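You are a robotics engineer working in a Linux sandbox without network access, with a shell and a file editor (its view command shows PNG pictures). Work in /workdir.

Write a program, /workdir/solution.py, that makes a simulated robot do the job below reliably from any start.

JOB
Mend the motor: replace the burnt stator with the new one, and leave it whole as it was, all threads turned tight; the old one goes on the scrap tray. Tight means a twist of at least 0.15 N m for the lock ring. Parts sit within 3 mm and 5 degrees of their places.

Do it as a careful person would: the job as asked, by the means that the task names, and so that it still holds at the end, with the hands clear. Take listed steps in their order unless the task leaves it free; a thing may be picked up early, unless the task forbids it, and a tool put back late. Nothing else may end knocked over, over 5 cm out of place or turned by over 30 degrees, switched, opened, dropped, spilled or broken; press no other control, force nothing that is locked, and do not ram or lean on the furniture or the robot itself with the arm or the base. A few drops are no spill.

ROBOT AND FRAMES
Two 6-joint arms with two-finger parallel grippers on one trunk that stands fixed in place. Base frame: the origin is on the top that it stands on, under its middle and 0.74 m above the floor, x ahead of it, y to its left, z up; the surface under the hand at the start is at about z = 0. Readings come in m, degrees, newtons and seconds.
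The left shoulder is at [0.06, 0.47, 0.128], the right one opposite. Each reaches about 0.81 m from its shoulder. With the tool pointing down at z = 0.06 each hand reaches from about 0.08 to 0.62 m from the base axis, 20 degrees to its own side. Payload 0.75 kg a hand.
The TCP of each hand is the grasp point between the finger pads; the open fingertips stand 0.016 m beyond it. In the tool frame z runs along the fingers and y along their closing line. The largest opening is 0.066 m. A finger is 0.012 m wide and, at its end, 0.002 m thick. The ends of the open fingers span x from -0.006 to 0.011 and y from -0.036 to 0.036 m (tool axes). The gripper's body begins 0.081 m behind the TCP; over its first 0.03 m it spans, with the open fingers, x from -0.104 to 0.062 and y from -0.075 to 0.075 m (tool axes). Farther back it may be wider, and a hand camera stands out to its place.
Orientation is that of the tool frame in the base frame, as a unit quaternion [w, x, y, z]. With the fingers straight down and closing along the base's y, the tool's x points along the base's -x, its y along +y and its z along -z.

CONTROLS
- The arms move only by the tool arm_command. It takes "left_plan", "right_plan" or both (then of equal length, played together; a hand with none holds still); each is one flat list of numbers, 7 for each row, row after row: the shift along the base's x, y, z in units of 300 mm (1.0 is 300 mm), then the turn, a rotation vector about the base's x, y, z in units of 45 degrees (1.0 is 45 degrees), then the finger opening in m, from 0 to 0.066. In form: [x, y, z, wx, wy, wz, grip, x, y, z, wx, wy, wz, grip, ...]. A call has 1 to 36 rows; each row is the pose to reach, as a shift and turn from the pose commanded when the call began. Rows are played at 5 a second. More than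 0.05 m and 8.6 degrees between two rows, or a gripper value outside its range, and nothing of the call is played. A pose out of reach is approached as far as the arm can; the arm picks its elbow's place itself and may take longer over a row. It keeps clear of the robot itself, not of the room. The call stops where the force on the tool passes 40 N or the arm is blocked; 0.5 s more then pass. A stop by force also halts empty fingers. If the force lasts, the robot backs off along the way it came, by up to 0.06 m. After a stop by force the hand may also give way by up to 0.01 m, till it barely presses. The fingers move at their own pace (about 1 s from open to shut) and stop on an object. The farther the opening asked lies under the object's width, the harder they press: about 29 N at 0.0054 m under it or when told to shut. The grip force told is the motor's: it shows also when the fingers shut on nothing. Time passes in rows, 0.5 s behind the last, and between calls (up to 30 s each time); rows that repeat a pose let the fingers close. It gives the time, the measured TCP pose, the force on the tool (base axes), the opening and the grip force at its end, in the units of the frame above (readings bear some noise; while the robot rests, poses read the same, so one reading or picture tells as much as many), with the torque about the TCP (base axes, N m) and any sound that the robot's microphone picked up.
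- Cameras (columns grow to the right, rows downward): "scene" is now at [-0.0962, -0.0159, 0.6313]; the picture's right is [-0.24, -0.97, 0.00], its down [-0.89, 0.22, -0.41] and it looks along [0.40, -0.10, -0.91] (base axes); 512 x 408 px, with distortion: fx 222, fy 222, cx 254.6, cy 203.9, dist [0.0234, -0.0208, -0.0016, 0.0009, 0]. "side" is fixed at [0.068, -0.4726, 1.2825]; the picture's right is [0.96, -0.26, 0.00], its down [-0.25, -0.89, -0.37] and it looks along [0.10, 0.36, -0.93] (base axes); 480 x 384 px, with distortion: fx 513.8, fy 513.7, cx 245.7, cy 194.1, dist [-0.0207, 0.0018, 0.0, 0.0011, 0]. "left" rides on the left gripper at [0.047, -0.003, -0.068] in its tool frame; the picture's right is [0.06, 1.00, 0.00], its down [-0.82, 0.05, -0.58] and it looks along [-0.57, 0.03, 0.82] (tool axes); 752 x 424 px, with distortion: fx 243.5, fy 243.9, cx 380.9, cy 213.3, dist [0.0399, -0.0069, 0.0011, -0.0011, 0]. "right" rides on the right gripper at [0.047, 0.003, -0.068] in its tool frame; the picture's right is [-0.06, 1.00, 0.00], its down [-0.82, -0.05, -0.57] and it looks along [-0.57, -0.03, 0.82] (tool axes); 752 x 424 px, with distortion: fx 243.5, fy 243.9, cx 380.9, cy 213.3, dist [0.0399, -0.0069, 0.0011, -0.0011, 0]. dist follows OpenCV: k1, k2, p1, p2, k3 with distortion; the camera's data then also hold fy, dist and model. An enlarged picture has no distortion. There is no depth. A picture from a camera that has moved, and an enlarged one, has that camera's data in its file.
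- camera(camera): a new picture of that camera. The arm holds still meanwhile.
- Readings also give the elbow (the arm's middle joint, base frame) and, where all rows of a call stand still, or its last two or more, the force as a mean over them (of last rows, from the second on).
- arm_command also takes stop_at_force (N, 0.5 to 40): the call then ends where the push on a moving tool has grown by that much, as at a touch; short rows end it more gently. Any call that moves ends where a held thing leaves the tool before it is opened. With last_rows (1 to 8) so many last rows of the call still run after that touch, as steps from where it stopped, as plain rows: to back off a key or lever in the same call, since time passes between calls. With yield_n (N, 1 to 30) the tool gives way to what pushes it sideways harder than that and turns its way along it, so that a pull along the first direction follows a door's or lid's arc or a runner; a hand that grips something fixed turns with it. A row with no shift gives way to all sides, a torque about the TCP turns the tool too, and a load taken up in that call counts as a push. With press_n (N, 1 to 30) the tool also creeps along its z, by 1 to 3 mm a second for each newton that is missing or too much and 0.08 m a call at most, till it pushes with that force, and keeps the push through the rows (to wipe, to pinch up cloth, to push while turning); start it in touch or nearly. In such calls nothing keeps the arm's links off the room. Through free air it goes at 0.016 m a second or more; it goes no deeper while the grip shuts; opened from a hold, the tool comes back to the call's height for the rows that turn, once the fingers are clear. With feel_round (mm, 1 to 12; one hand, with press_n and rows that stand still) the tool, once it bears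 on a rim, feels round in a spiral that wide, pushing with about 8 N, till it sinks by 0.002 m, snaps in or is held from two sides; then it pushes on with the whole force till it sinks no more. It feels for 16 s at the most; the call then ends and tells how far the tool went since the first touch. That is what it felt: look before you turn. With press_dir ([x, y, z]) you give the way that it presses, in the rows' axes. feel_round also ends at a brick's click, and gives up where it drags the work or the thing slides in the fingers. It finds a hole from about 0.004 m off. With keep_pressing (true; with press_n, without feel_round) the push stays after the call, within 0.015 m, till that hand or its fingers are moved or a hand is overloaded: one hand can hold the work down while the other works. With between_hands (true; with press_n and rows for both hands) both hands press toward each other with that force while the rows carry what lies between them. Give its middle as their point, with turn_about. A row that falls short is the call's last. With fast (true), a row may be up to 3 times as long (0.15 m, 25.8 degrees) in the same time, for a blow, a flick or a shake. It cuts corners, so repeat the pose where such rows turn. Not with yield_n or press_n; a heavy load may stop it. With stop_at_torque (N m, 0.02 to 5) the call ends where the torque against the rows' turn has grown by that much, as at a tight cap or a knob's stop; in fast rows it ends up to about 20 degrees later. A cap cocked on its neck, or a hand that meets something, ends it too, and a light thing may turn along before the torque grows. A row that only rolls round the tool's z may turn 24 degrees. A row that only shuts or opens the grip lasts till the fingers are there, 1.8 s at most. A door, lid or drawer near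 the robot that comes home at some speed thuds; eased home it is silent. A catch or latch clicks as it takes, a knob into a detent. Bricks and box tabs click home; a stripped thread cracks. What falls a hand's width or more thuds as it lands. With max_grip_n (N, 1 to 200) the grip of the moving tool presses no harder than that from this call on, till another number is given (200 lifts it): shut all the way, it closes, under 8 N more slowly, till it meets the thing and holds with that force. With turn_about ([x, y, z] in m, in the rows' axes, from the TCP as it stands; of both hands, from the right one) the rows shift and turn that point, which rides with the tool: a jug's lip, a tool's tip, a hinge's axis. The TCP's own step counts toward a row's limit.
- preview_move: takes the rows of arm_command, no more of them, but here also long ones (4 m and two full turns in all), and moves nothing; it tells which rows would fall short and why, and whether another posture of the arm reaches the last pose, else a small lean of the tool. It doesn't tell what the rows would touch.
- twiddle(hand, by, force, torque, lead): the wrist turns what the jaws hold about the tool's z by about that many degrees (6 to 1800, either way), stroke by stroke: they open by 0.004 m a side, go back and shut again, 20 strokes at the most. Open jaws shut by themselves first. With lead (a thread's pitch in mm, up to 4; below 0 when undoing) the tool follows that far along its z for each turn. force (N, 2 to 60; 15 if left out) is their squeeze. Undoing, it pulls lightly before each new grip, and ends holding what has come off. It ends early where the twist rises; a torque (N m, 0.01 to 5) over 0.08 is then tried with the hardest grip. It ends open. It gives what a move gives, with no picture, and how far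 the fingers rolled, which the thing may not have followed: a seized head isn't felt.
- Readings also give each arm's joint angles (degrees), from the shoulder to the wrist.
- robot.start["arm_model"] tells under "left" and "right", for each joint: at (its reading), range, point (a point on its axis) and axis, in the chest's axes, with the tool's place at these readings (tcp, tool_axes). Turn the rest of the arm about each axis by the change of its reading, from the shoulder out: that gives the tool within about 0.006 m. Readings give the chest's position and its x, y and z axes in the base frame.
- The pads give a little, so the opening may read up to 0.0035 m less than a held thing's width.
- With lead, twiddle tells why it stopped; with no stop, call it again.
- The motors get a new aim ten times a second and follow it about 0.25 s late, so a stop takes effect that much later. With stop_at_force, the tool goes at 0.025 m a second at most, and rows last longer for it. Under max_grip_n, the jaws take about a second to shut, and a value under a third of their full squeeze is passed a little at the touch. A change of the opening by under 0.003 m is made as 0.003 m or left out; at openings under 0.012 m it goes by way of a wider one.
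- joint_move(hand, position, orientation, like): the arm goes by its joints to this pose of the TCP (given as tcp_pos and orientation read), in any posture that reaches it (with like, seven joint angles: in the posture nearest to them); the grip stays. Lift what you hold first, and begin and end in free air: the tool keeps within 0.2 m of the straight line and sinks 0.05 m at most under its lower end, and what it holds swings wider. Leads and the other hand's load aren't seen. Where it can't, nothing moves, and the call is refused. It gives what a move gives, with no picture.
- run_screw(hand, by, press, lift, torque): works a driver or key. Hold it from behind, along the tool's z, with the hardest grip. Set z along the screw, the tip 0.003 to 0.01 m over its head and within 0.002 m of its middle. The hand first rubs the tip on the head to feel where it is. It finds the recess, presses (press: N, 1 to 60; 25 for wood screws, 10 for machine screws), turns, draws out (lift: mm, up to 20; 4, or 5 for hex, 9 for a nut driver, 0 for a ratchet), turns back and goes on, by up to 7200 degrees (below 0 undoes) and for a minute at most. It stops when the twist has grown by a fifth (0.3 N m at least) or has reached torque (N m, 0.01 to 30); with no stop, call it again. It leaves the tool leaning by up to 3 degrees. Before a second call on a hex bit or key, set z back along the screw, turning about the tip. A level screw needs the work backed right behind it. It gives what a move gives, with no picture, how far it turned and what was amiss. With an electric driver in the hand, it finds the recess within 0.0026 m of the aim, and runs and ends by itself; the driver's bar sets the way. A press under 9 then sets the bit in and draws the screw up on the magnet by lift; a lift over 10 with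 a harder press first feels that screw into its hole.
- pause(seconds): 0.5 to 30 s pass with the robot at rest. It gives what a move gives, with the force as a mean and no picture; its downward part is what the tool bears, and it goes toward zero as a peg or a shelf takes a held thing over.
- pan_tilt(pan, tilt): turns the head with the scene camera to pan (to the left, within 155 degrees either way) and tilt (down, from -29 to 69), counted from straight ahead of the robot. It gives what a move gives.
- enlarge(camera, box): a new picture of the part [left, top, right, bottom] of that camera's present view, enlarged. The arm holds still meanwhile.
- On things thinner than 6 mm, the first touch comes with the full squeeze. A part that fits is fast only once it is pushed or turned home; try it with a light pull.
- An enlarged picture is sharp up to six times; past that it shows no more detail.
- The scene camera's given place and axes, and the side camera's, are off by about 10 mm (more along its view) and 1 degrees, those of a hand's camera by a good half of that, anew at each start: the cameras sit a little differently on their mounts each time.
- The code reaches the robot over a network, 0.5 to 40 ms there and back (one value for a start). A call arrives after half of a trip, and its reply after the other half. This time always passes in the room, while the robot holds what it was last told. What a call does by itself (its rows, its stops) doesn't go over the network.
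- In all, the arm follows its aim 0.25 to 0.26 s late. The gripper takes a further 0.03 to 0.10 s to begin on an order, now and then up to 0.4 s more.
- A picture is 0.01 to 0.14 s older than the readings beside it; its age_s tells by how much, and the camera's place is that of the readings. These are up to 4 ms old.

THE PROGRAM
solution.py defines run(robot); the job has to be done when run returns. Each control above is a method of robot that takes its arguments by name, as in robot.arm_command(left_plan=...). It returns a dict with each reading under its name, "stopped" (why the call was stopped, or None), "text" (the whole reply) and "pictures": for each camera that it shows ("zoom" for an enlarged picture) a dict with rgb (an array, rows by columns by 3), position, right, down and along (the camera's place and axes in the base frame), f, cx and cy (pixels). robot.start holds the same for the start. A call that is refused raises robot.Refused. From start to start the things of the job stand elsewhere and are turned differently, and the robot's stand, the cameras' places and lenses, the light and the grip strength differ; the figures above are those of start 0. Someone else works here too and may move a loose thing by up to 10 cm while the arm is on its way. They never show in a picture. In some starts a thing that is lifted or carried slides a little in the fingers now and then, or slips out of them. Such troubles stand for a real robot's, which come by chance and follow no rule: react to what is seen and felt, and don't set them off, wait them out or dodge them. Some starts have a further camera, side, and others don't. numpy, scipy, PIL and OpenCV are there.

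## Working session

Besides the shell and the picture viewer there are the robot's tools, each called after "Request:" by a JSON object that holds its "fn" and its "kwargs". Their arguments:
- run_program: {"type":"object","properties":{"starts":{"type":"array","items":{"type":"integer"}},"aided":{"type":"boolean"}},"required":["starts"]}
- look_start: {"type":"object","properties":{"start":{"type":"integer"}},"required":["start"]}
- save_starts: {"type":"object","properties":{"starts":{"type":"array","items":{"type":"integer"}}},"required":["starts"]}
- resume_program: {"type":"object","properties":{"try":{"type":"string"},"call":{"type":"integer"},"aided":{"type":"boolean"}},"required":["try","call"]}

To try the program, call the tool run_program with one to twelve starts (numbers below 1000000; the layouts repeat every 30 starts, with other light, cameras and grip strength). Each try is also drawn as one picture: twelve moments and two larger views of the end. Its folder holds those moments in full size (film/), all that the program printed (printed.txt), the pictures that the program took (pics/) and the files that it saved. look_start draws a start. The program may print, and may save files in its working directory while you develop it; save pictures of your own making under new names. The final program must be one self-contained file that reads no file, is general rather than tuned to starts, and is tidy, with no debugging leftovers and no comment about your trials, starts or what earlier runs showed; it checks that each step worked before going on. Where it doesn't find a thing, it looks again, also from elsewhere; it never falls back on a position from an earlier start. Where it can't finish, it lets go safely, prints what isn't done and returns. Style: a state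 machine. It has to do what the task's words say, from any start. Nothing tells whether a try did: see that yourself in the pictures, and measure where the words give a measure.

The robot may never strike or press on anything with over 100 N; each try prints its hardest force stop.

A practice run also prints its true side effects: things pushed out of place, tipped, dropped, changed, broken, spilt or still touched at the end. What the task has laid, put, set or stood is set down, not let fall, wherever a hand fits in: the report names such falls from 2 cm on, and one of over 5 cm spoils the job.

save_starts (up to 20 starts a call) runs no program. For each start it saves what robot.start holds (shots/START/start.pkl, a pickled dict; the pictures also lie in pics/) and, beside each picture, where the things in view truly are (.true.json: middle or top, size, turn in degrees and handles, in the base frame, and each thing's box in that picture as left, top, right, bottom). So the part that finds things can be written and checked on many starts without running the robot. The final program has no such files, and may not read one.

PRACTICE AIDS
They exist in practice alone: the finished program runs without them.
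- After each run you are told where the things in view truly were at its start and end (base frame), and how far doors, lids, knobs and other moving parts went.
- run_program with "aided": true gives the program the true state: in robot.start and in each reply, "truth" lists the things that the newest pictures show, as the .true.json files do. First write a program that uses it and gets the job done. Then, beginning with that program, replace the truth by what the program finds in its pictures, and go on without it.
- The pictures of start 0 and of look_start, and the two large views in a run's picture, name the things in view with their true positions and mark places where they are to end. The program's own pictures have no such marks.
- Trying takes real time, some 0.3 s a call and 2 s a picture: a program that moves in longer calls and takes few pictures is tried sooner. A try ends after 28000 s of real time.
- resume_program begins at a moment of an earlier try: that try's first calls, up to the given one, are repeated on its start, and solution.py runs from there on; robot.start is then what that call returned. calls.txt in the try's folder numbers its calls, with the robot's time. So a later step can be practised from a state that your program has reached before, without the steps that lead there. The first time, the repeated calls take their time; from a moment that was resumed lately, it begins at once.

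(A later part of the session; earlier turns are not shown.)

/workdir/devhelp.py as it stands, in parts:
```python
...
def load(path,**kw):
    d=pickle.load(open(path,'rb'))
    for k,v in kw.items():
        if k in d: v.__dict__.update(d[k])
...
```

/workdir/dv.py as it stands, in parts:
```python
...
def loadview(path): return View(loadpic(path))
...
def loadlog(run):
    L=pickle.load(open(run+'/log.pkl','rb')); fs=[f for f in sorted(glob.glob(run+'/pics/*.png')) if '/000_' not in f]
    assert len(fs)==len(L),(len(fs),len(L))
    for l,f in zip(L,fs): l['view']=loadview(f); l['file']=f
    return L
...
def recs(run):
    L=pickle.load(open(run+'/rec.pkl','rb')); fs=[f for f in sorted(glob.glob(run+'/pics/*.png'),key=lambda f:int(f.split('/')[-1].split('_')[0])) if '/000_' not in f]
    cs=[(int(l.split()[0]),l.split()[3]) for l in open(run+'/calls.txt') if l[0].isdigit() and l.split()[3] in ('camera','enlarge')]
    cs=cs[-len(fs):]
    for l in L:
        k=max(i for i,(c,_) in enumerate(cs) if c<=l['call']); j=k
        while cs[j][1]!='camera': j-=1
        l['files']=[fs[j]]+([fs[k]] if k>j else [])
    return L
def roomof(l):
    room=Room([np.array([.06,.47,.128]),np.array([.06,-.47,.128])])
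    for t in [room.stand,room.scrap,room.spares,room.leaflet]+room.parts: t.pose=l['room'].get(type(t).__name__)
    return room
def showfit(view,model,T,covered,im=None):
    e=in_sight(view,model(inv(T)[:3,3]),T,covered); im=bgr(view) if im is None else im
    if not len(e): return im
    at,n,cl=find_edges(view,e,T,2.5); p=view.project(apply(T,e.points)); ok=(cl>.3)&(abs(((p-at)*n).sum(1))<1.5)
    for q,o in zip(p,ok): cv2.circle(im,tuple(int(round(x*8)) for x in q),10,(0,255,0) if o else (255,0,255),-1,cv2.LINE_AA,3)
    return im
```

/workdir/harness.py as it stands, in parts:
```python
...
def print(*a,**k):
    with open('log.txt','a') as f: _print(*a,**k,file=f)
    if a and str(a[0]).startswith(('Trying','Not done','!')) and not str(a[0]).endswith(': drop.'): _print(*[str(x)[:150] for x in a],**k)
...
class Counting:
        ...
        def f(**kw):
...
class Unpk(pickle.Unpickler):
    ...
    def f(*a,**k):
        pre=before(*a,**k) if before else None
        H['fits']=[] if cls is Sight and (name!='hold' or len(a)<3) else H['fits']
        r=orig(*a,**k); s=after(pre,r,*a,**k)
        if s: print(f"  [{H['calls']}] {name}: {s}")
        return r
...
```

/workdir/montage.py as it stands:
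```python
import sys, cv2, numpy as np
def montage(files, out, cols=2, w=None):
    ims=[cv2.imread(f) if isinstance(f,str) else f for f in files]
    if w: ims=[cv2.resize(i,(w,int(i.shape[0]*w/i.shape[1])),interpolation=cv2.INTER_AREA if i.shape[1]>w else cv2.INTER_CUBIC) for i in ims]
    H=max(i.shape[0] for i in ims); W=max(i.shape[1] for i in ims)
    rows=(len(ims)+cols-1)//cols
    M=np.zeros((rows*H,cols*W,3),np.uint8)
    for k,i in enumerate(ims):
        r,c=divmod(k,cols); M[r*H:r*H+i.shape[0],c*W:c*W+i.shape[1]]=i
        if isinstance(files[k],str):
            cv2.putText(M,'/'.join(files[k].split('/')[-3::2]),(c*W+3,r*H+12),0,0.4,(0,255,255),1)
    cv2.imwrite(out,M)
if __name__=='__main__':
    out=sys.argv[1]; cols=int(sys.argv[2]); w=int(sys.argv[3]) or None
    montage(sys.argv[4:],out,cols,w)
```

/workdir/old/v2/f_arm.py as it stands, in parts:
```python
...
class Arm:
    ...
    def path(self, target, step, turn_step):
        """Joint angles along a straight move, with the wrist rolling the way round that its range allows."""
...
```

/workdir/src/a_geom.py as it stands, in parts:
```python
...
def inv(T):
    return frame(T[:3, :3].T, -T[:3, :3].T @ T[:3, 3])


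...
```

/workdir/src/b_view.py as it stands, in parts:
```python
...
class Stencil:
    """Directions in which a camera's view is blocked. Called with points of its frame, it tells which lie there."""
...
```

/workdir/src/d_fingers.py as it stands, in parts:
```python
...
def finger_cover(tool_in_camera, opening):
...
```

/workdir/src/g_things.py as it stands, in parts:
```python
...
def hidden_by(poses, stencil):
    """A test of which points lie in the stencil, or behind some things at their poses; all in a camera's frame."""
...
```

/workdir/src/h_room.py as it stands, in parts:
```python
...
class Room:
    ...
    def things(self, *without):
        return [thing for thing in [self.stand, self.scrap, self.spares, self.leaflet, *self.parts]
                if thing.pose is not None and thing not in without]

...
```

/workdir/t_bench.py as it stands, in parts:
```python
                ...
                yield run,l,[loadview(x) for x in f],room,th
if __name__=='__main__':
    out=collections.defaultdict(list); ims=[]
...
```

Request:
{"fn": "run_program", "kwargs": {"starts": [9001,9013,9015,9016,9018,9019,9021,9022,9024,9025,9027,9029], "aided": true}}

```text
start 9001: the program ran to its end; ended at 1130 s after 499 calls; force stops 0; side effects: none; picture: runs/079_start9001/film.png
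truly, at the start (base frame, m): thrust stand middle [0.255, -0.013, 0.043], turned -128.0 degrees; new stator middle [0.309, 0.231, 0.012], turned -76.0 degrees; lock ring middle [0.255, -0.013, 0.08], turned -128.0 degrees; propeller rotor middle [0.255, -0.013, 0.087], turned -128.0 degrees; wire guard middle [0.255, -0.013, 0.085], turned -128.0 degrees; burnt stator middle [0.255, -0.013, 0.069], turned -128.0 degrees; scrap tray top [0.297, -0.264, 0.004], turned -81.0 degrees; scrap tray middle [0.297, -0.264, 0.014], turned -81.0 degrees; spares tray middle [0.309, 0.231, 0.007], turned -76.0 degrees; motor leaflet middle [0.544, 0.068, 0.133], turned -86.0 degrees
truly, at the end (base frame, m): thrust stand middle [0.255, -0.013, 0.043], turned -128.0 degrees; new stator middle [0.255, -0.013, 0.069], turned -129.0 degrees; lock ring middle [0.332, -0.555, 0.005], turned 83.0 degrees; propeller rotor middle [0.14, -0.205, 0.027], turned -138.0 degrees; wire guard middle [0.503, -0.424, 0.073], turned 138.0 degrees; burnt stator middle [0.303, -0.259, 0.012], turned -150.0 degrees; scrap tray top [0.297, -0.264, 0.004], turned -81.0 degrees; scrap tray middle [0.297, -0.264, 0.014], turned -81.0 degrees; spares tray middle [0.309, 0.231, 0.007], turned -76.0 degrees
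!== done call 499 real 5008s

start 9013: the program ran to its end; ended at 1390 s after 634 calls; force stops 0; side effects: none; picture: runs/079_start9013/film.png
truly, at the start (base frame, m): thrust stand middle [0.306, -0.054, 0.043], turned -102.0 degrees; new stator middle [0.343, 0.178, 0.012], turned -109.0 degrees; lock ring middle [0.306, -0.054, 0.08], turned -102.0 degrees; propeller rotor middle [0.306, -0.054, 0.087], turned -102.0 degrees; wire guard middle [0.306, -0.054, 0.085], turned -102.0 degrees; burnt stator middle [0.306, -0.054, 0.069], turned -102.0 degrees; scrap tray top [0.288, -0.309, 0.004], turned -73.0 degrees; spares tray middle [0.343, 0.178, 0.007], turned -109.0 degrees; motor leaflet middle [0.558, -0.03, 0.133], turned -87.0 degrees; scrap tray middle [0.288, -0.309, 0.014], turned -73.0 degrees
truly, at the end (base frame, m): thrust stand middle [0.306, -0.054, 0.043], turned -102.0 degrees; new stator middle [0.307, -0.054, 0.069], turned 49.0 degrees; lock ring middle [0.309, -0.533, 0.005], turned 89.0 degrees; propeller rotor middle [0.157, -0.206, 0.027], turned 7.0 degrees; wire guard middle [0.517, -0.468, 0.073], turned -135.0 degrees; burnt stator middle [0.289, -0.307, 0.012], turned -136.0 degrees; scrap tray top [0.288, -0.309, 0.004], turned -73.0 degrees; scrap tray middle [0.288, -0.309, 0.014], turned -73.0 degrees; spares tray middle [0.343, 0.178, 0.007], turned -109.0 degrees
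Trying to fit the new stator: the left arm was stopped: stopped in row 3 (left hand): the held thing left the tool; the commanded pose is now the meas
!== done call 634 real 5472s

start 9015: the program ran to its end; ended at 1134 s after 470 calls; force stops 0; side effects: none; picture: runs/079_start9015/film.png
truly, at the start (base frame, m): thrust stand middle [0.25, -0.041, 0.043], turned -58.0 degrees; new stator middle [0.305, 0.226, 0.012], turned -104.0 degrees; lock ring middle [0.25, -0.041, 0.08], turned -58.0 degrees; propeller rotor middle [0.25, -0.041, 0.087], turned -58.0 degrees; wire guard middle [0.25, -0.041, 0.085], turned -58.0 degrees; burnt stator middle [0.25, -0.041, 0.069], turned -58.0 degrees; scrap tray top [0.263, -0.338, 0.004], turned -119.0 degrees; motor leaflet middle [0.549, -0.009, 0.133], turned -86.0 degrees; spares tray middle [0.305, 0.226, 0.007], turned -104.0 degrees; scrap tray middle [0.263, -0.338, 0.014], turned -119.0 degrees
truly, at the end (base frame, m): thrust stand middle [0.25, -0.041, 0.043], turned -58.0 degrees; new stator middle [0.25, -0.041, 0.069], turned -59.0 degrees; lock ring middle [0.328, -0.577, 0.005], turned 143.0 degrees; propeller rotor middle [0.182, -0.22, 0.027], turned 6.0 degrees; wire guard middle [0.498, -0.451, 0.073], turned -132.0 degrees; burnt stator middle [0.261, -0.337, 0.012], turned -75.0 degrees; scrap tray top [0.263, -0.338, 0.004], turned -119.0 degrees; scrap tray middle [0.263, -0.338, 0.014], turned -119.0 degrees; spares tray middle [0.305, 0.226, 0.007], turned -104.0 degrees
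!== done call 470 real 5080s

start 9016: the program ran to its end; ended at 1191 s after 508 calls; force stops 0; side effects: none; picture: runs/079_start9016/film.png
truly, at the start (base frame, m): thrust stand middle [0.202, 0.023, 0.043], turned -115.0 degrees; new stator middle [0.24, 0.258, 0.012], turned -98.0 degrees; lock ring middle [0.202, 0.023, 0.08], turned -115.0 degrees; propeller rotor middle [0.202, 0.023, 0.087], turned -115.0 degrees; wire guard middle [0.202, 0.023, 0.085], turned -115.0 degrees; scrap tray top [0.168, -0.249, 0.004], turned -122.0 degrees; motor leaflet middle [0.464, 0.005, 0.133], turned -88.0 degrees; spares tray middle [0.24, 0.258, 0.007], turned -98.0 degrees; scrap tray middle [0.168, -0.249, 0.014], turned -122.0 degrees
truly, at the end (base frame, m): thrust stand middle [0.201, 0.024, 0.043], turned -115.0 degrees; new stator middle [0.201, 0.024, 0.069], turned -115.0 degrees; lock ring middle [0.257, 0.145, 0.005], turned 167.0 degrees; propeller rotor middle [0.132, 0.194, 0.027], turned -104.0 degrees; wire guard middle [0.433, 0.44, 0.073], turned -46.0 degrees; burnt stator middle [0.17, -0.248, 0.012], turned -60.0 degrees; scrap tray top [0.168, -0.249, 0.004], turned -122.0 degrees; spares tray middle [0.24, 0.258, 0.007], turned -98.0 degrees; scrap tray middle [0.168, -0.249, 0.014], turned -122.0 degrees
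!== done call 508 real 5363s

start 9018: the program ran to its end; ended at 1161 s after 501 calls; force stops 0; side effects: none; picture: runs/079_start9018/film.png
truly, at the start (base frame, m): thrust stand middle [0.26, 0.052, 0.043], turned -42.0 degrees; new stator middle [0.34, 0.321, 0.012], turned -115.0 degrees; propeller rotor middle [0.26, 0.052, 0.087], turned -42.0 degrees; wire guard middle [0.26, 0.052, 0.085], turned -42.0 degrees; scrap tray top [0.358, -0.233, 0.004], turned -105.0 degrees; spares tray middle [0.34, 0.321, 0.007], turned -115.0 degrees; scrap tray middle [0.358, -0.233, 0.014], turned -105.0 degrees; motor leaflet middle [0.585, 0.072, 0.133], turned -81.0 degrees
truly, at the end (base frame, m): thrust stand middle [0.26, 0.052, 0.043], turned -42.0 degrees; new stator middle [0.26, 0.052, 0.069], turned -163.0 degrees; lock ring middle [0.308, 0.522, 0.005], turned 57.0 degrees; propeller rotor middle [0.17, 0.191, 0.027], turned 61.0 degrees; wire guard middle [0.533, 0.49, 0.073], turned 49.0 degrees; burnt stator middle [0.362, -0.237, 0.012], turned -75.0 degrees; scrap tray top [0.358, -0.233, 0.004], turned -105.0 degrees; spares tray middle [0.34, 0.321, 0.007], turned -115.0 degrees; scrap tray middle [0.358, -0.233, 0.014], turned -105.0 degrees
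!== done call 501 real 5306s

start 9019: the program ran to its end; ended at 1179 s after 501 calls; force stops 0; side effects: none; picture: runs/079_start9019/film.png
truly, at the start (base frame, m): thrust stand middle [0.227, -0.067, 0.043], turned -73.0 degrees; new stator middle [0.285, 0.229, 0.012], turned -95.0 degrees; lock ring middle [0.227, -0.067, 0.08], turned -73.0 degrees; propeller rotor middle [0.227, -0.067, 0.087], turned -73.0 degrees; wire guard middle [0.227, -0.067, 0.085], turned -73.0 degrees; burnt stator middle [0.227, -0.067, 0.069], turned -73.0 degrees; scrap tray top [0.292, -0.324, 0.004], turned -94.0 degrees; motor leaflet middle [0.503, -0.084, 0.133], turned -96.0 degrees; scrap tray middle [0.292, -0.324, 0.014], turned -94.0 degrees; spares tray middle [0.285, 0.229, 0.007], turned -95.0 degrees
truly, at the end (base frame, m): thrust stand middle [0.227, -0.067, 0.043], turned -73.0 degrees; new stator middle [0.227, -0.067, 0.069], turned -74.0 degrees; lock ring middle [0.308, -0.194, 0.005], turned -58.0 degrees; propeller rotor middle [0.153, -0.258, 0.027], turned 36.0 degrees; wire guard middle [0.453, -0.51, 0.073], turned -140.0 degrees; burnt stator middle [0.293, -0.327, 0.012], turned -45.0 degrees; scrap tray top [0.292, -0.324, 0.004], turned -94.0 degrees; scrap tray middle [0.292, -0.324, 0.014], turned -94.0 degrees; spares tray middle [0.285, 0.229, 0.007], turned -95.0 degrees
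!== done call 501 real 5309s

start 9021: the program ran to its end; ended at 1202 s after 517 calls; force stops 0; side effects: none; picture: runs/079_start9021/film.png
truly, at the start (base frame, m): thrust stand middle [0.213, -0.042, 0.043], turned -77.0 degrees; new stator middle [0.177, 0.199, 0.012], turned -111.0 degrees; lock ring middle [0.213, -0.042, 0.08], turned -77.0 degrees; propeller rotor middle [0.213, -0.042, 0.087], turned -77.0 degrees; wire guard middle [0.213, -0.042, 0.085], turned -77.0 degrees; scrap tray top [0.267, -0.258, 0.004], turned -76.0 degrees; motor leaflet middle [0.463, -0.049, 0.133], turned -93.0 degrees; scrap tray middle [0.267, -0.258, 0.014], turned -76.0 degrees; spares tray middle [0.177, 0.199, 0.007], turned -111.0 degrees
truly, at the end (base frame, m): thrust stand middle [0.213, -0.042, 0.043], turned -77.0 degrees; new stator middle [0.213, -0.043, 0.069], turned -107.0 degrees; lock ring middle [0.257, -0.168, 0.005], turned -57.0 degrees; propeller rotor middle [0.123, -0.211, 0.027], turned -78.0 degrees; wire guard middle [0.431, -0.447, 0.073], turned -135.0 degrees; burnt stator middle [0.268, -0.259, 0.012], turned -60.0 degrees; scrap tray top [0.267, -0.258, 0.004], turned -76.0 degrees; scrap tray middle [0.267, -0.258, 0.014], turned -76.0 degrees; spares tray middle [0.177, 0.199, 0.007], turned -111.0 degrees
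!== done call 517 real 5327s

start 9022: the program ran to its end; ended at 1200 s after 499 calls; force stops 0; side effects: none; picture: runs/079_start9022/film.png
truly, at the start (base frame, m): thrust stand middle [0.295, 0.032, 0.043], turned -124.0 degrees; new stator middle [0.324, 0.279, 0.012], turned -115.0 degrees; lock ring middle [0.295, 0.032, 0.08], turned -124.0 degrees; propeller rotor middle [0.295, 0.032, 0.087], turned -124.0 degrees; wire guard middle [0.295, 0.032, 0.085], turned -124.0 degrees; burnt stator middle [0.295, 0.032, 0.069], turned -124.0 degrees; scrap tray top [0.369, -0.23, 0.004], turned -91.0 degrees; spares tray middle [0.324, 0.279, 0.007], turned -115.0 degrees; scrap tray middle [0.369, -0.23, 0.014], turned -91.0 degrees; motor leaflet middle [0.578, 0.147, 0.133], turned -97.0 degrees
truly, at the end (base frame, m): thrust stand middle [0.295, 0.032, 0.043], turned -124.0 degrees; new stator middle [0.295, 0.033, 0.069], turned -154.0 degrees; lock ring middle [0.387, 0.161, 0.005], turned -177.0 degrees; propeller rotor middle [0.146, 0.21, 0.027], turned 111.0 degrees; wire guard middle [0.43, 0.505, 0.073], turned -39.0 degrees; burnt stator middle [0.369, -0.231, 0.012], turned -150.0 degrees; scrap tray top [0.369, -0.23, 0.004], turned -91.0 degrees; spares tray middle [0.324, 0.279, 0.007], turned -115.0 degrees; scrap tray middle [0.369, -0.23, 0.014], turned -91.0 degrees; motor leaflet middle [0.578, 0.147, 0.133], turned -97.0 degrees
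!== done call 499 real 5288s

start 9024: the program ran to its end; ended at 1163 s after 498 calls; force stops 0; side effects: none; picture: runs/079_start9024/film.png
truly, at the start (base frame, m): thrust stand middle [0.208, -0.064, 0.043], turned -80.0 degrees; new stator middle [0.221, 0.241, 0.012], turned -82.0 degrees; lock ring middle [0.208, -0.064, 0.08], turned -80.0 degrees; propeller rotor middle [0.208, -0.064, 0.087], turned -80.0 degrees; wire guard middle [0.208, -0.064, 0.085], turned -80.0 degrees; burnt stator middle [0.208, -0.064, 0.069], turned -80.0 degrees; scrap tray top [0.187, -0.287, 0.004], turned -89.0 degrees; motor leaflet middle [0.464, -0.084, 0.133], turned -89.0 degrees; scrap tray middle [0.187, -0.287, 0.014], turned -89.0 degrees; spares tray middle [0.221, 0.241, 0.007], turned -82.0 degrees
truly, at the end (base frame, m): thrust stand middle [0.208, -0.064, 0.043], turned -80.0 degrees; new stator middle [0.207, -0.064, 0.069], turned -50.0 degrees; lock ring middle [0.284, -0.202, 0.005], turned -106.0 degrees; propeller rotor middle [0.281, -0.379, 0.027], turned -153.0 degrees; wire guard middle [0.393, -0.506, 0.073], turned -139.0 degrees; burnt stator middle [0.191, -0.289, 0.012], turned -1.0 degrees; scrap tray top [0.188, -0.286, 0.004], turned -89.0 degrees; spares tray middle [0.221, 0.241, 0.007], turned -82.0 degrees; scrap tray middle [0.188, -0.286, 0.014], turned -89.0 degrees
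!== done call 498 real 5101s

start 9025: the program ran to its end; ended at 1212 s after 535 calls; force stops 0; side effects: none; picture: runs/079_start9025/film.png
truly, at the start (base frame, m): thrust stand middle [0.225, 0.009, 0.043], turned -75.0 degrees; new stator middle [0.28, 0.229, 0.012], turned -100.0 degrees; lock ring middle [0.225, 0.009, 0.08], turned -75.0 degrees; propeller rotor middle [0.225, 0.009, 0.087], turned -75.0 degrees; wire guard middle [0.225, 0.009, 0.085], turned -75.0 degrees; burnt stator middle [0.225, 0.009, 0.069], turned -75.0 degrees; scrap tray top [0.253, -0.231, 0.004], turned -76.0 degrees; scrap tray middle [0.253, -0.231, 0.014], turned -76.0 degrees; motor leaflet middle [0.486, 0.105, 0.133], turned -95.0 degrees; spares tray middle [0.28, 0.229, 0.007], turned -100.0 degrees
truly, at the end (base frame, m): thrust stand middle [0.225, 0.009, 0.043], turned -75.0 degrees; new stator middle [0.225, 0.009, 0.069], turned -74.0 degrees; lock ring middle [0.143, -0.165, 0.005], turned -39.0 degrees; propeller rotor middle [0.367, 0.499, 0.027], turned -88.0 degrees; wire guard middle [0.462, -0.39, 0.073], turned -126.0 degrees; burnt stator middle [0.252, -0.232, 0.012], turned -105.0 degrees; scrap tray top [0.253, -0.231, 0.004], turned -76.0 degrees; scrap tray middle [0.253, -0.231, 0.014], turned -76.0 degrees; spares tray middle [0.28, 0.229, 0.007], turned -100.0 degrees; motor leaflet middle [0.486, 0.105, 0.133], turned -95.0 degrees
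!== done call 535 real 5264s

start 9027: the program ran to its end; ended at 1237 s after 532 calls; force stops 0; side effects: none; picture: runs/079_start9027/film.png
truly, at the start (base frame, m): thrust stand middle [0.286, 0.011, 0.043], turned -68.0 degrees; new stator middle [0.364, 0.268, 0.012], turned -66.0 degrees; lock ring middle [0.286, 0.011, 0.08], turned -68.0 degrees; propeller rotor middle [0.286, 0.011, 0.087], turned -68.0 degrees; wire guard middle [0.286, 0.011, 0.085], turned -68.0 degrees; burnt stator middle [0.286, 0.011, 0.069], turned -68.0 degrees; scrap tray top [0.34, -0.288, 0.004], turned -60.0 degrees; scrap tray middle [0.34, -0.288, 0.014], turned -60.0 degrees; motor leaflet middle [0.544, -0.05, 0.133], turned -90.0 degrees; spares tray middle [0.364, 0.268, 0.007], turned -66.0 degrees
truly, at the end (base frame, m): thrust stand middle [0.285, 0.012, 0.043], turned -68.0 degrees; new stator middle [0.285, 0.013, 0.069], turned -167.0 degrees; lock ring middle [0.447, 0.472, 0.005], turned -43.0 degrees; propeller rotor middle [0.2, -0.174, 0.027], turned 6.0 degrees; wire guard middle [0.147, 0.178, 0.073], turned -149.0 degrees; burnt stator middle [0.343, -0.29, 0.012], turned -58.0 degrees; scrap tray top [0.34, -0.288, 0.004], turned -60.0 degrees; scrap tray middle [0.34, -0.288, 0.014], turned -60.0 degrees; spares tray middle [0.364, 0.268, 0.007], turned -66.0 degrees
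!== done call 532 real 5273s

start 9029: the program ran to its end; ended at 1133 s after 487 calls; force stops 0; side effects: none; picture: runs/079_start9029/film.png
truly, at the start (base frame, m): thrust stand middle [0.239, -0.06, 0.043], turned -95.0 degrees; new stator middle [0.269, 0.145, 0.012], turned -57.0 degrees; lock ring middle [0.239, -0.06, 0.08], turned -95.0 degrees; propeller rotor middle [0.239, -0.06, 0.087], turned -95.0 degrees; wire guard middle [0.239, -0.06, 0.085], turned -95.0 degrees; burnt stator middle [0.239, -0.06, 0.069], turned -95.0 degrees; scrap tray top [0.281, -0.266, 0.004], turned -76.0 degrees; motor leaflet middle [0.513, -0.026, 0.133], turned -80.0 degrees; spares tray middle [0.269, 0.145, 0.007], turned -57.0 degrees; scrap tray middle [0.281, -0.266, 0.014], turned -76.0 degrees
truly, at the end (base frame, m): thrust stand middle [0.239, -0.06, 0.043], turned -95.0 degrees; new stator middle [0.239, -0.06, 0.069], turned -64.0 degrees; lock ring middle [0.271, -0.376, 0.005], turned -114.0 degrees; propeller rotor middle [0.137, -0.252, 0.027], turned -81.0 degrees; wire guard middle [0.453, -0.471, 0.073], turned -135.0 degrees; burnt stator middle [0.284, -0.268, 0.012], turned -90.0 degrees; scrap tray top [0.281, -0.266, 0.004], turned -76.0 degrees; scrap tray middle [0.281, -0.266, 0.014], turned -76.0 degrees; spares tray middle [0.269, 0.145, 0.007], turned -57.0 degrees
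!== done call 487 real 5136s
```

```bash
cd /workdir && cat runs/079*/log.txt | grep probe | python3 -c "
import sys,re,collections
c=collections.Counter(); sh=collections.defaultdict(list)
for l in sys.stdin:
    m=re.match(r'\s*probe (\w+) (.*?) at \[.*?\]: (.*)',l)
    eye='head' if m[1]=='scene' else 'hand'
    for it in m[3].split(' | '):
        if it.strip():
            k=it.split()[0].rstrip('*'); c[m[2],eye,k]+=1
            if k=='TRUE': sh[m[2],eye].append(float(it.split()[1].split('/')[0]))
for k in sorted(c): print(k,c[k])
for k,v in sh.items(): print(k,sorted(v)[:8],sorted(v)[len(v)//2])
"; for r in runs/079*; do grep probe $r/log.txt | python3 -c "
import sys,re
for l in sys.stdin:
    m=re.match(r'\s*probe (\w+) (.*?) at \[.*?\]: (.*)',l)
    for it in m[3].split(' | '):
        if it.startswith('FALSE'): print('$r'[-4:],m[1],m[2],it)
"; done
```

```text
('burnt stator', 'hand', 'FALSE') 12
('burnt stator', 'hand', 'TRUE') 27
('burnt stator', 'hand', 'missed') 1
('burnt stator', 'hand', 'no') 305
('burnt stator', 'hand', 'rej') 12
('burnt stator', 'head', 'TRUE') 36
('burnt stator', 'head', 'no') 108
('lock ring', 'hand', 'FALSE') 15
('lock ring', 'hand', 'TRUE') 19
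('lock ring', 'hand', 'missed') 1
('lock ring', 'hand', 'no') 35
('lock ring', 'hand', 'rej') 20
('lock ring', 'head', 'FALSE') 2
('lock ring', 'head', 'TRUE') 33
('lock ring', 'head', 'no') 40
('lock ring', 'head', 'rej') 16
('new stator', 'hand', 'FALSE') 2
('new stator', 'hand', 'TRUE') 25
('new stator', 'hand', 'missed') 6
('new stator', 'hand', 'no') 271
('new stator', 'hand', 'rej') 5
('new stator', 'head', 'TRUE') 36
('new stator', 'head', 'no') 108
('rotor', 'hand', 'TRUE') 18
('rotor', 'hand', 'missed') 4
('rotor', 'hand', 'no') 176
('rotor', 'hand', 'rej') 3
('rotor', 'head', 'TRUE') 29
('rotor', 'head', 'missed') 7
('rotor', 'head', 'no') 108
('wire guard', 'hand', 'TRUE') 13
('wire guard', 'hand', 'missed') 1
('wire guard', 'hand', 'no') 362
('wire guard', 'head', 'TRUE') 36
('wire guard', 'head', 'missed') 2
('wire guard', 'head', 'no') 106
('burnt stator', 'head') [0.95, 0.98, 0.98, 0.99, 0.99, 1.0, 1.0, 1.0] 1.0
('new stator', 'head') [0.59, 0.61, 0.63, 0.66, 0.67, 0.67, 0.68, 0.68] 0.76
('burnt stator', 'hand') [0.76, 0.82, 0.83, 0.83, 0.86, 0.86, 0.87, 0.87] 0.9
('new stator', 'hand') [0.57, 0.57, 0.57, 0.58, 0.59, 0.59, 0.63, 0.64] 0.7
('lock ring', 'head') [0.9, 0.92, 0.92, 0.92, 0.92, 0.93, 0.93, 0.93] 0.94
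('rotor', 'head') [0.87, 0.87, 0.88, 0.88, 0.89, 0.9, 0.9, 0.9] 0.92
('wire guard', 'head') [0.73, 0.73, 0.74, 0.74, 0.74, 0.74, 0.74, 0.75] 0.78
('lock ring', 'hand') [0.89, 0.91, 0.94, 0.94, 0.95, 0.95, 0.96, 0.96] 0.97
('wire guard', 'hand') [0.73, 0.79, 0.8, 0.82, 0.82, 0.83, 0.84, 0.84] 0.84
('rotor', 'hand') [0.57, 0.68, 0.72, 0.75, 0.77, 0.84, 0.87, 0.88] 0.89
9001 left burnt stator FALSE* 0.86/0.55 [219.4  27.   20.9] lean 108 call 312
9001 scene lock ring FALSE* 0.58/0.51 [295.5 -10.4  -0.1] lean 0 call 390
9013 right lock ring FALSE* 0.95/0.45 [ 211.9 -202.4   30.6] lean 100 call 568
9015 left burnt stator FALSE* 0.77/1.00 [292.3 232.1   6.4] lean 1 call 286
9016 left burnt stator FALSE* 0.77/0.88 [230.7 288.4   5.6] lean 1 call 330
9016 left lock ring FALSE* 0.86/1.00 [204.5  75.9  36.2] lean 89 call 493
9018 right burnt stator FALSE* 0.95/0.45 [216.5  -5.1   8.8] lean 61 call 268
9018 right lock ring FALSE* 0.75/0.56 [292.9 -33.2  -7.6] lean 1 call 431
9018 left lock ring FALSE* 0.92/0.77 [251.4  60.3  30.7] lean 93 call 450
9018 left lock ring FALSE* 0.90/0.78 [255.4  70.3  33.9] lean 88 call 469
9019 right burnt stator FALSE* 0.56/0.79 [222.   13.1  -5.6] lean 0 call 262
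9019 left burnt stator FALSE* 0.74/1.00 [289.3 229.8   5.1] lean 0 call 305
9019 left burnt stator FALSE* 0.77/1.00 [289.9 232.7  -4.8] lean 2 call 314
9019 right lock ring FALSE* 0.93/0.45 [ 198.  -225.7   28.9] lean 89 call 428
9019 left lock ring FALSE* 0.91/0.88 [220.9 -38.9  38.5] lean 89 call 455
9019 left lock ring FALSE* 0.84/1.00 [220.  -36.3  32.2] lean 89 call 457
9021 left burnt stator FALSE* 0.79/0.83 [189.7 179.1  -1.3] lean 1 call 308
9021 left burnt stator FALSE* 0.83/0.77 [189.8 188.1   9.2] lean 0 call 317
9021 left lock ring FALSE* 0.85/0.45 [ 248.3 -138.6    3.6] lean 103 call 468
9021 left lock ring FALSE* 0.79/0.76 [229.9 -32.4  37.4] lean 92 call 469
9022 left new stator FALSE* 0.72/0.53 [ 323.3 -188.7    5. ] lean 68 call 291
9024 scene lock ring FALSE* 0.60/0.46 [ 280.9 -109.1   -0.3] lean 0 call 399
9025 left burnt stator FALSE* 0.79/0.89 [275.2 209.6   6.5] lean 1 call 337
9025 left lock ring FALSE* 0.83/0.76 [219.4  19.9  20.9] lean 92 call 483
9025 left lock ring FALSE* 0.96/0.73 [197.9   5.8   5. ] lean 96 call 516
9027 right new stator FALSE 0.71/0.70 [ 280.2 -321.6    5.7] lean 73 call 285
9027 right burnt stator FALSE 0.85/0.55 [ 209.9 -191.6   23.5] lean 96 call 291
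9027 left lock ring FALSE* 0.88/0.48 [ 134.4 -187.2   17.1] lean 42 call 492
9027 left lock ring FALSE* 0.91/0.68 [256.6  19.8  20.8] lean 96 call 514
9029 left burnt stator FALSE* 0.78/0.89 [271.2 146.4   7. ] lean 1 call 298
9029 right lock ring FALSE* 0.83/0.50 [242.3 -36.1  41.4] lean 97 call 449
```

```bash
cd /workdir && cat > t_f.py <<'EOF'
from dv import *
def falses():
    out=[]
    for run in sorted(glob.glob('runs/079*')):
        if not os.path.exists(run+'/false.pkl'): continue
        fs=[f for f in sorted(glob.glob(run+'/pics/*.png'),key=lambda f:int(f.split('/')[-1].split('_')[0])) if '/000_' not in f]
        cs=[(int(l.split()[0]),l.split()[3]) for l in open(run+'/calls.txt') if l[0].isdigit() and l.split()[3] in ('camera','enlarge')]
        assert len(fs)==len(cs)
        for l in pickle.load(open(run+'/false.pkl','rb')):
            k=max(i for i,(c,_) in enumerate(cs) if c<=l['call']); j=k
            while cs[j][1]!='camera': j-=1
            l['files']=[fs[j]]+([fs[k]] if k>j else []); l['run']=run; out.append(l)
    return out
def setup(l):
    room=roomof(l); part=[t for t in room.things() if type(t).__name__==l['thing']][0]
    poses={o:inv(l['cam'])@o.pose for o in room.things(part) if o.solids}
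    return room,part,hidden_by(poses,finger_cover(l['tic'],l['opening']) if l['tic'] is not None else Stencil())
if __name__=='__main__':
    ims=[]
    for l in falses():
        if l['kind']!='FALSE': continue
        room,part,hid=setup(l); v=loadview(l['files'][-1])
        im=cv2.resize(showfit(v,part.model,l['fit'],hid),(376,212)); cv2.putText(im,f"{l['run'][-4:]} {l['call']} {l['thing']} {l['share']:.2f}/{l['shown']:.2f}",(5,15),0,.5,(0,0,255)); ims.append(im)
    ims+=[0*ims[0]]*(-len(ims)%4)
    cv2.imwrite('v/c.png',np.vstack([np.hstack(ims[i:i+4]) for i in range(0,len(ims),4)]))
EOF
python3 t_f.py
```

```text
(no output)
```

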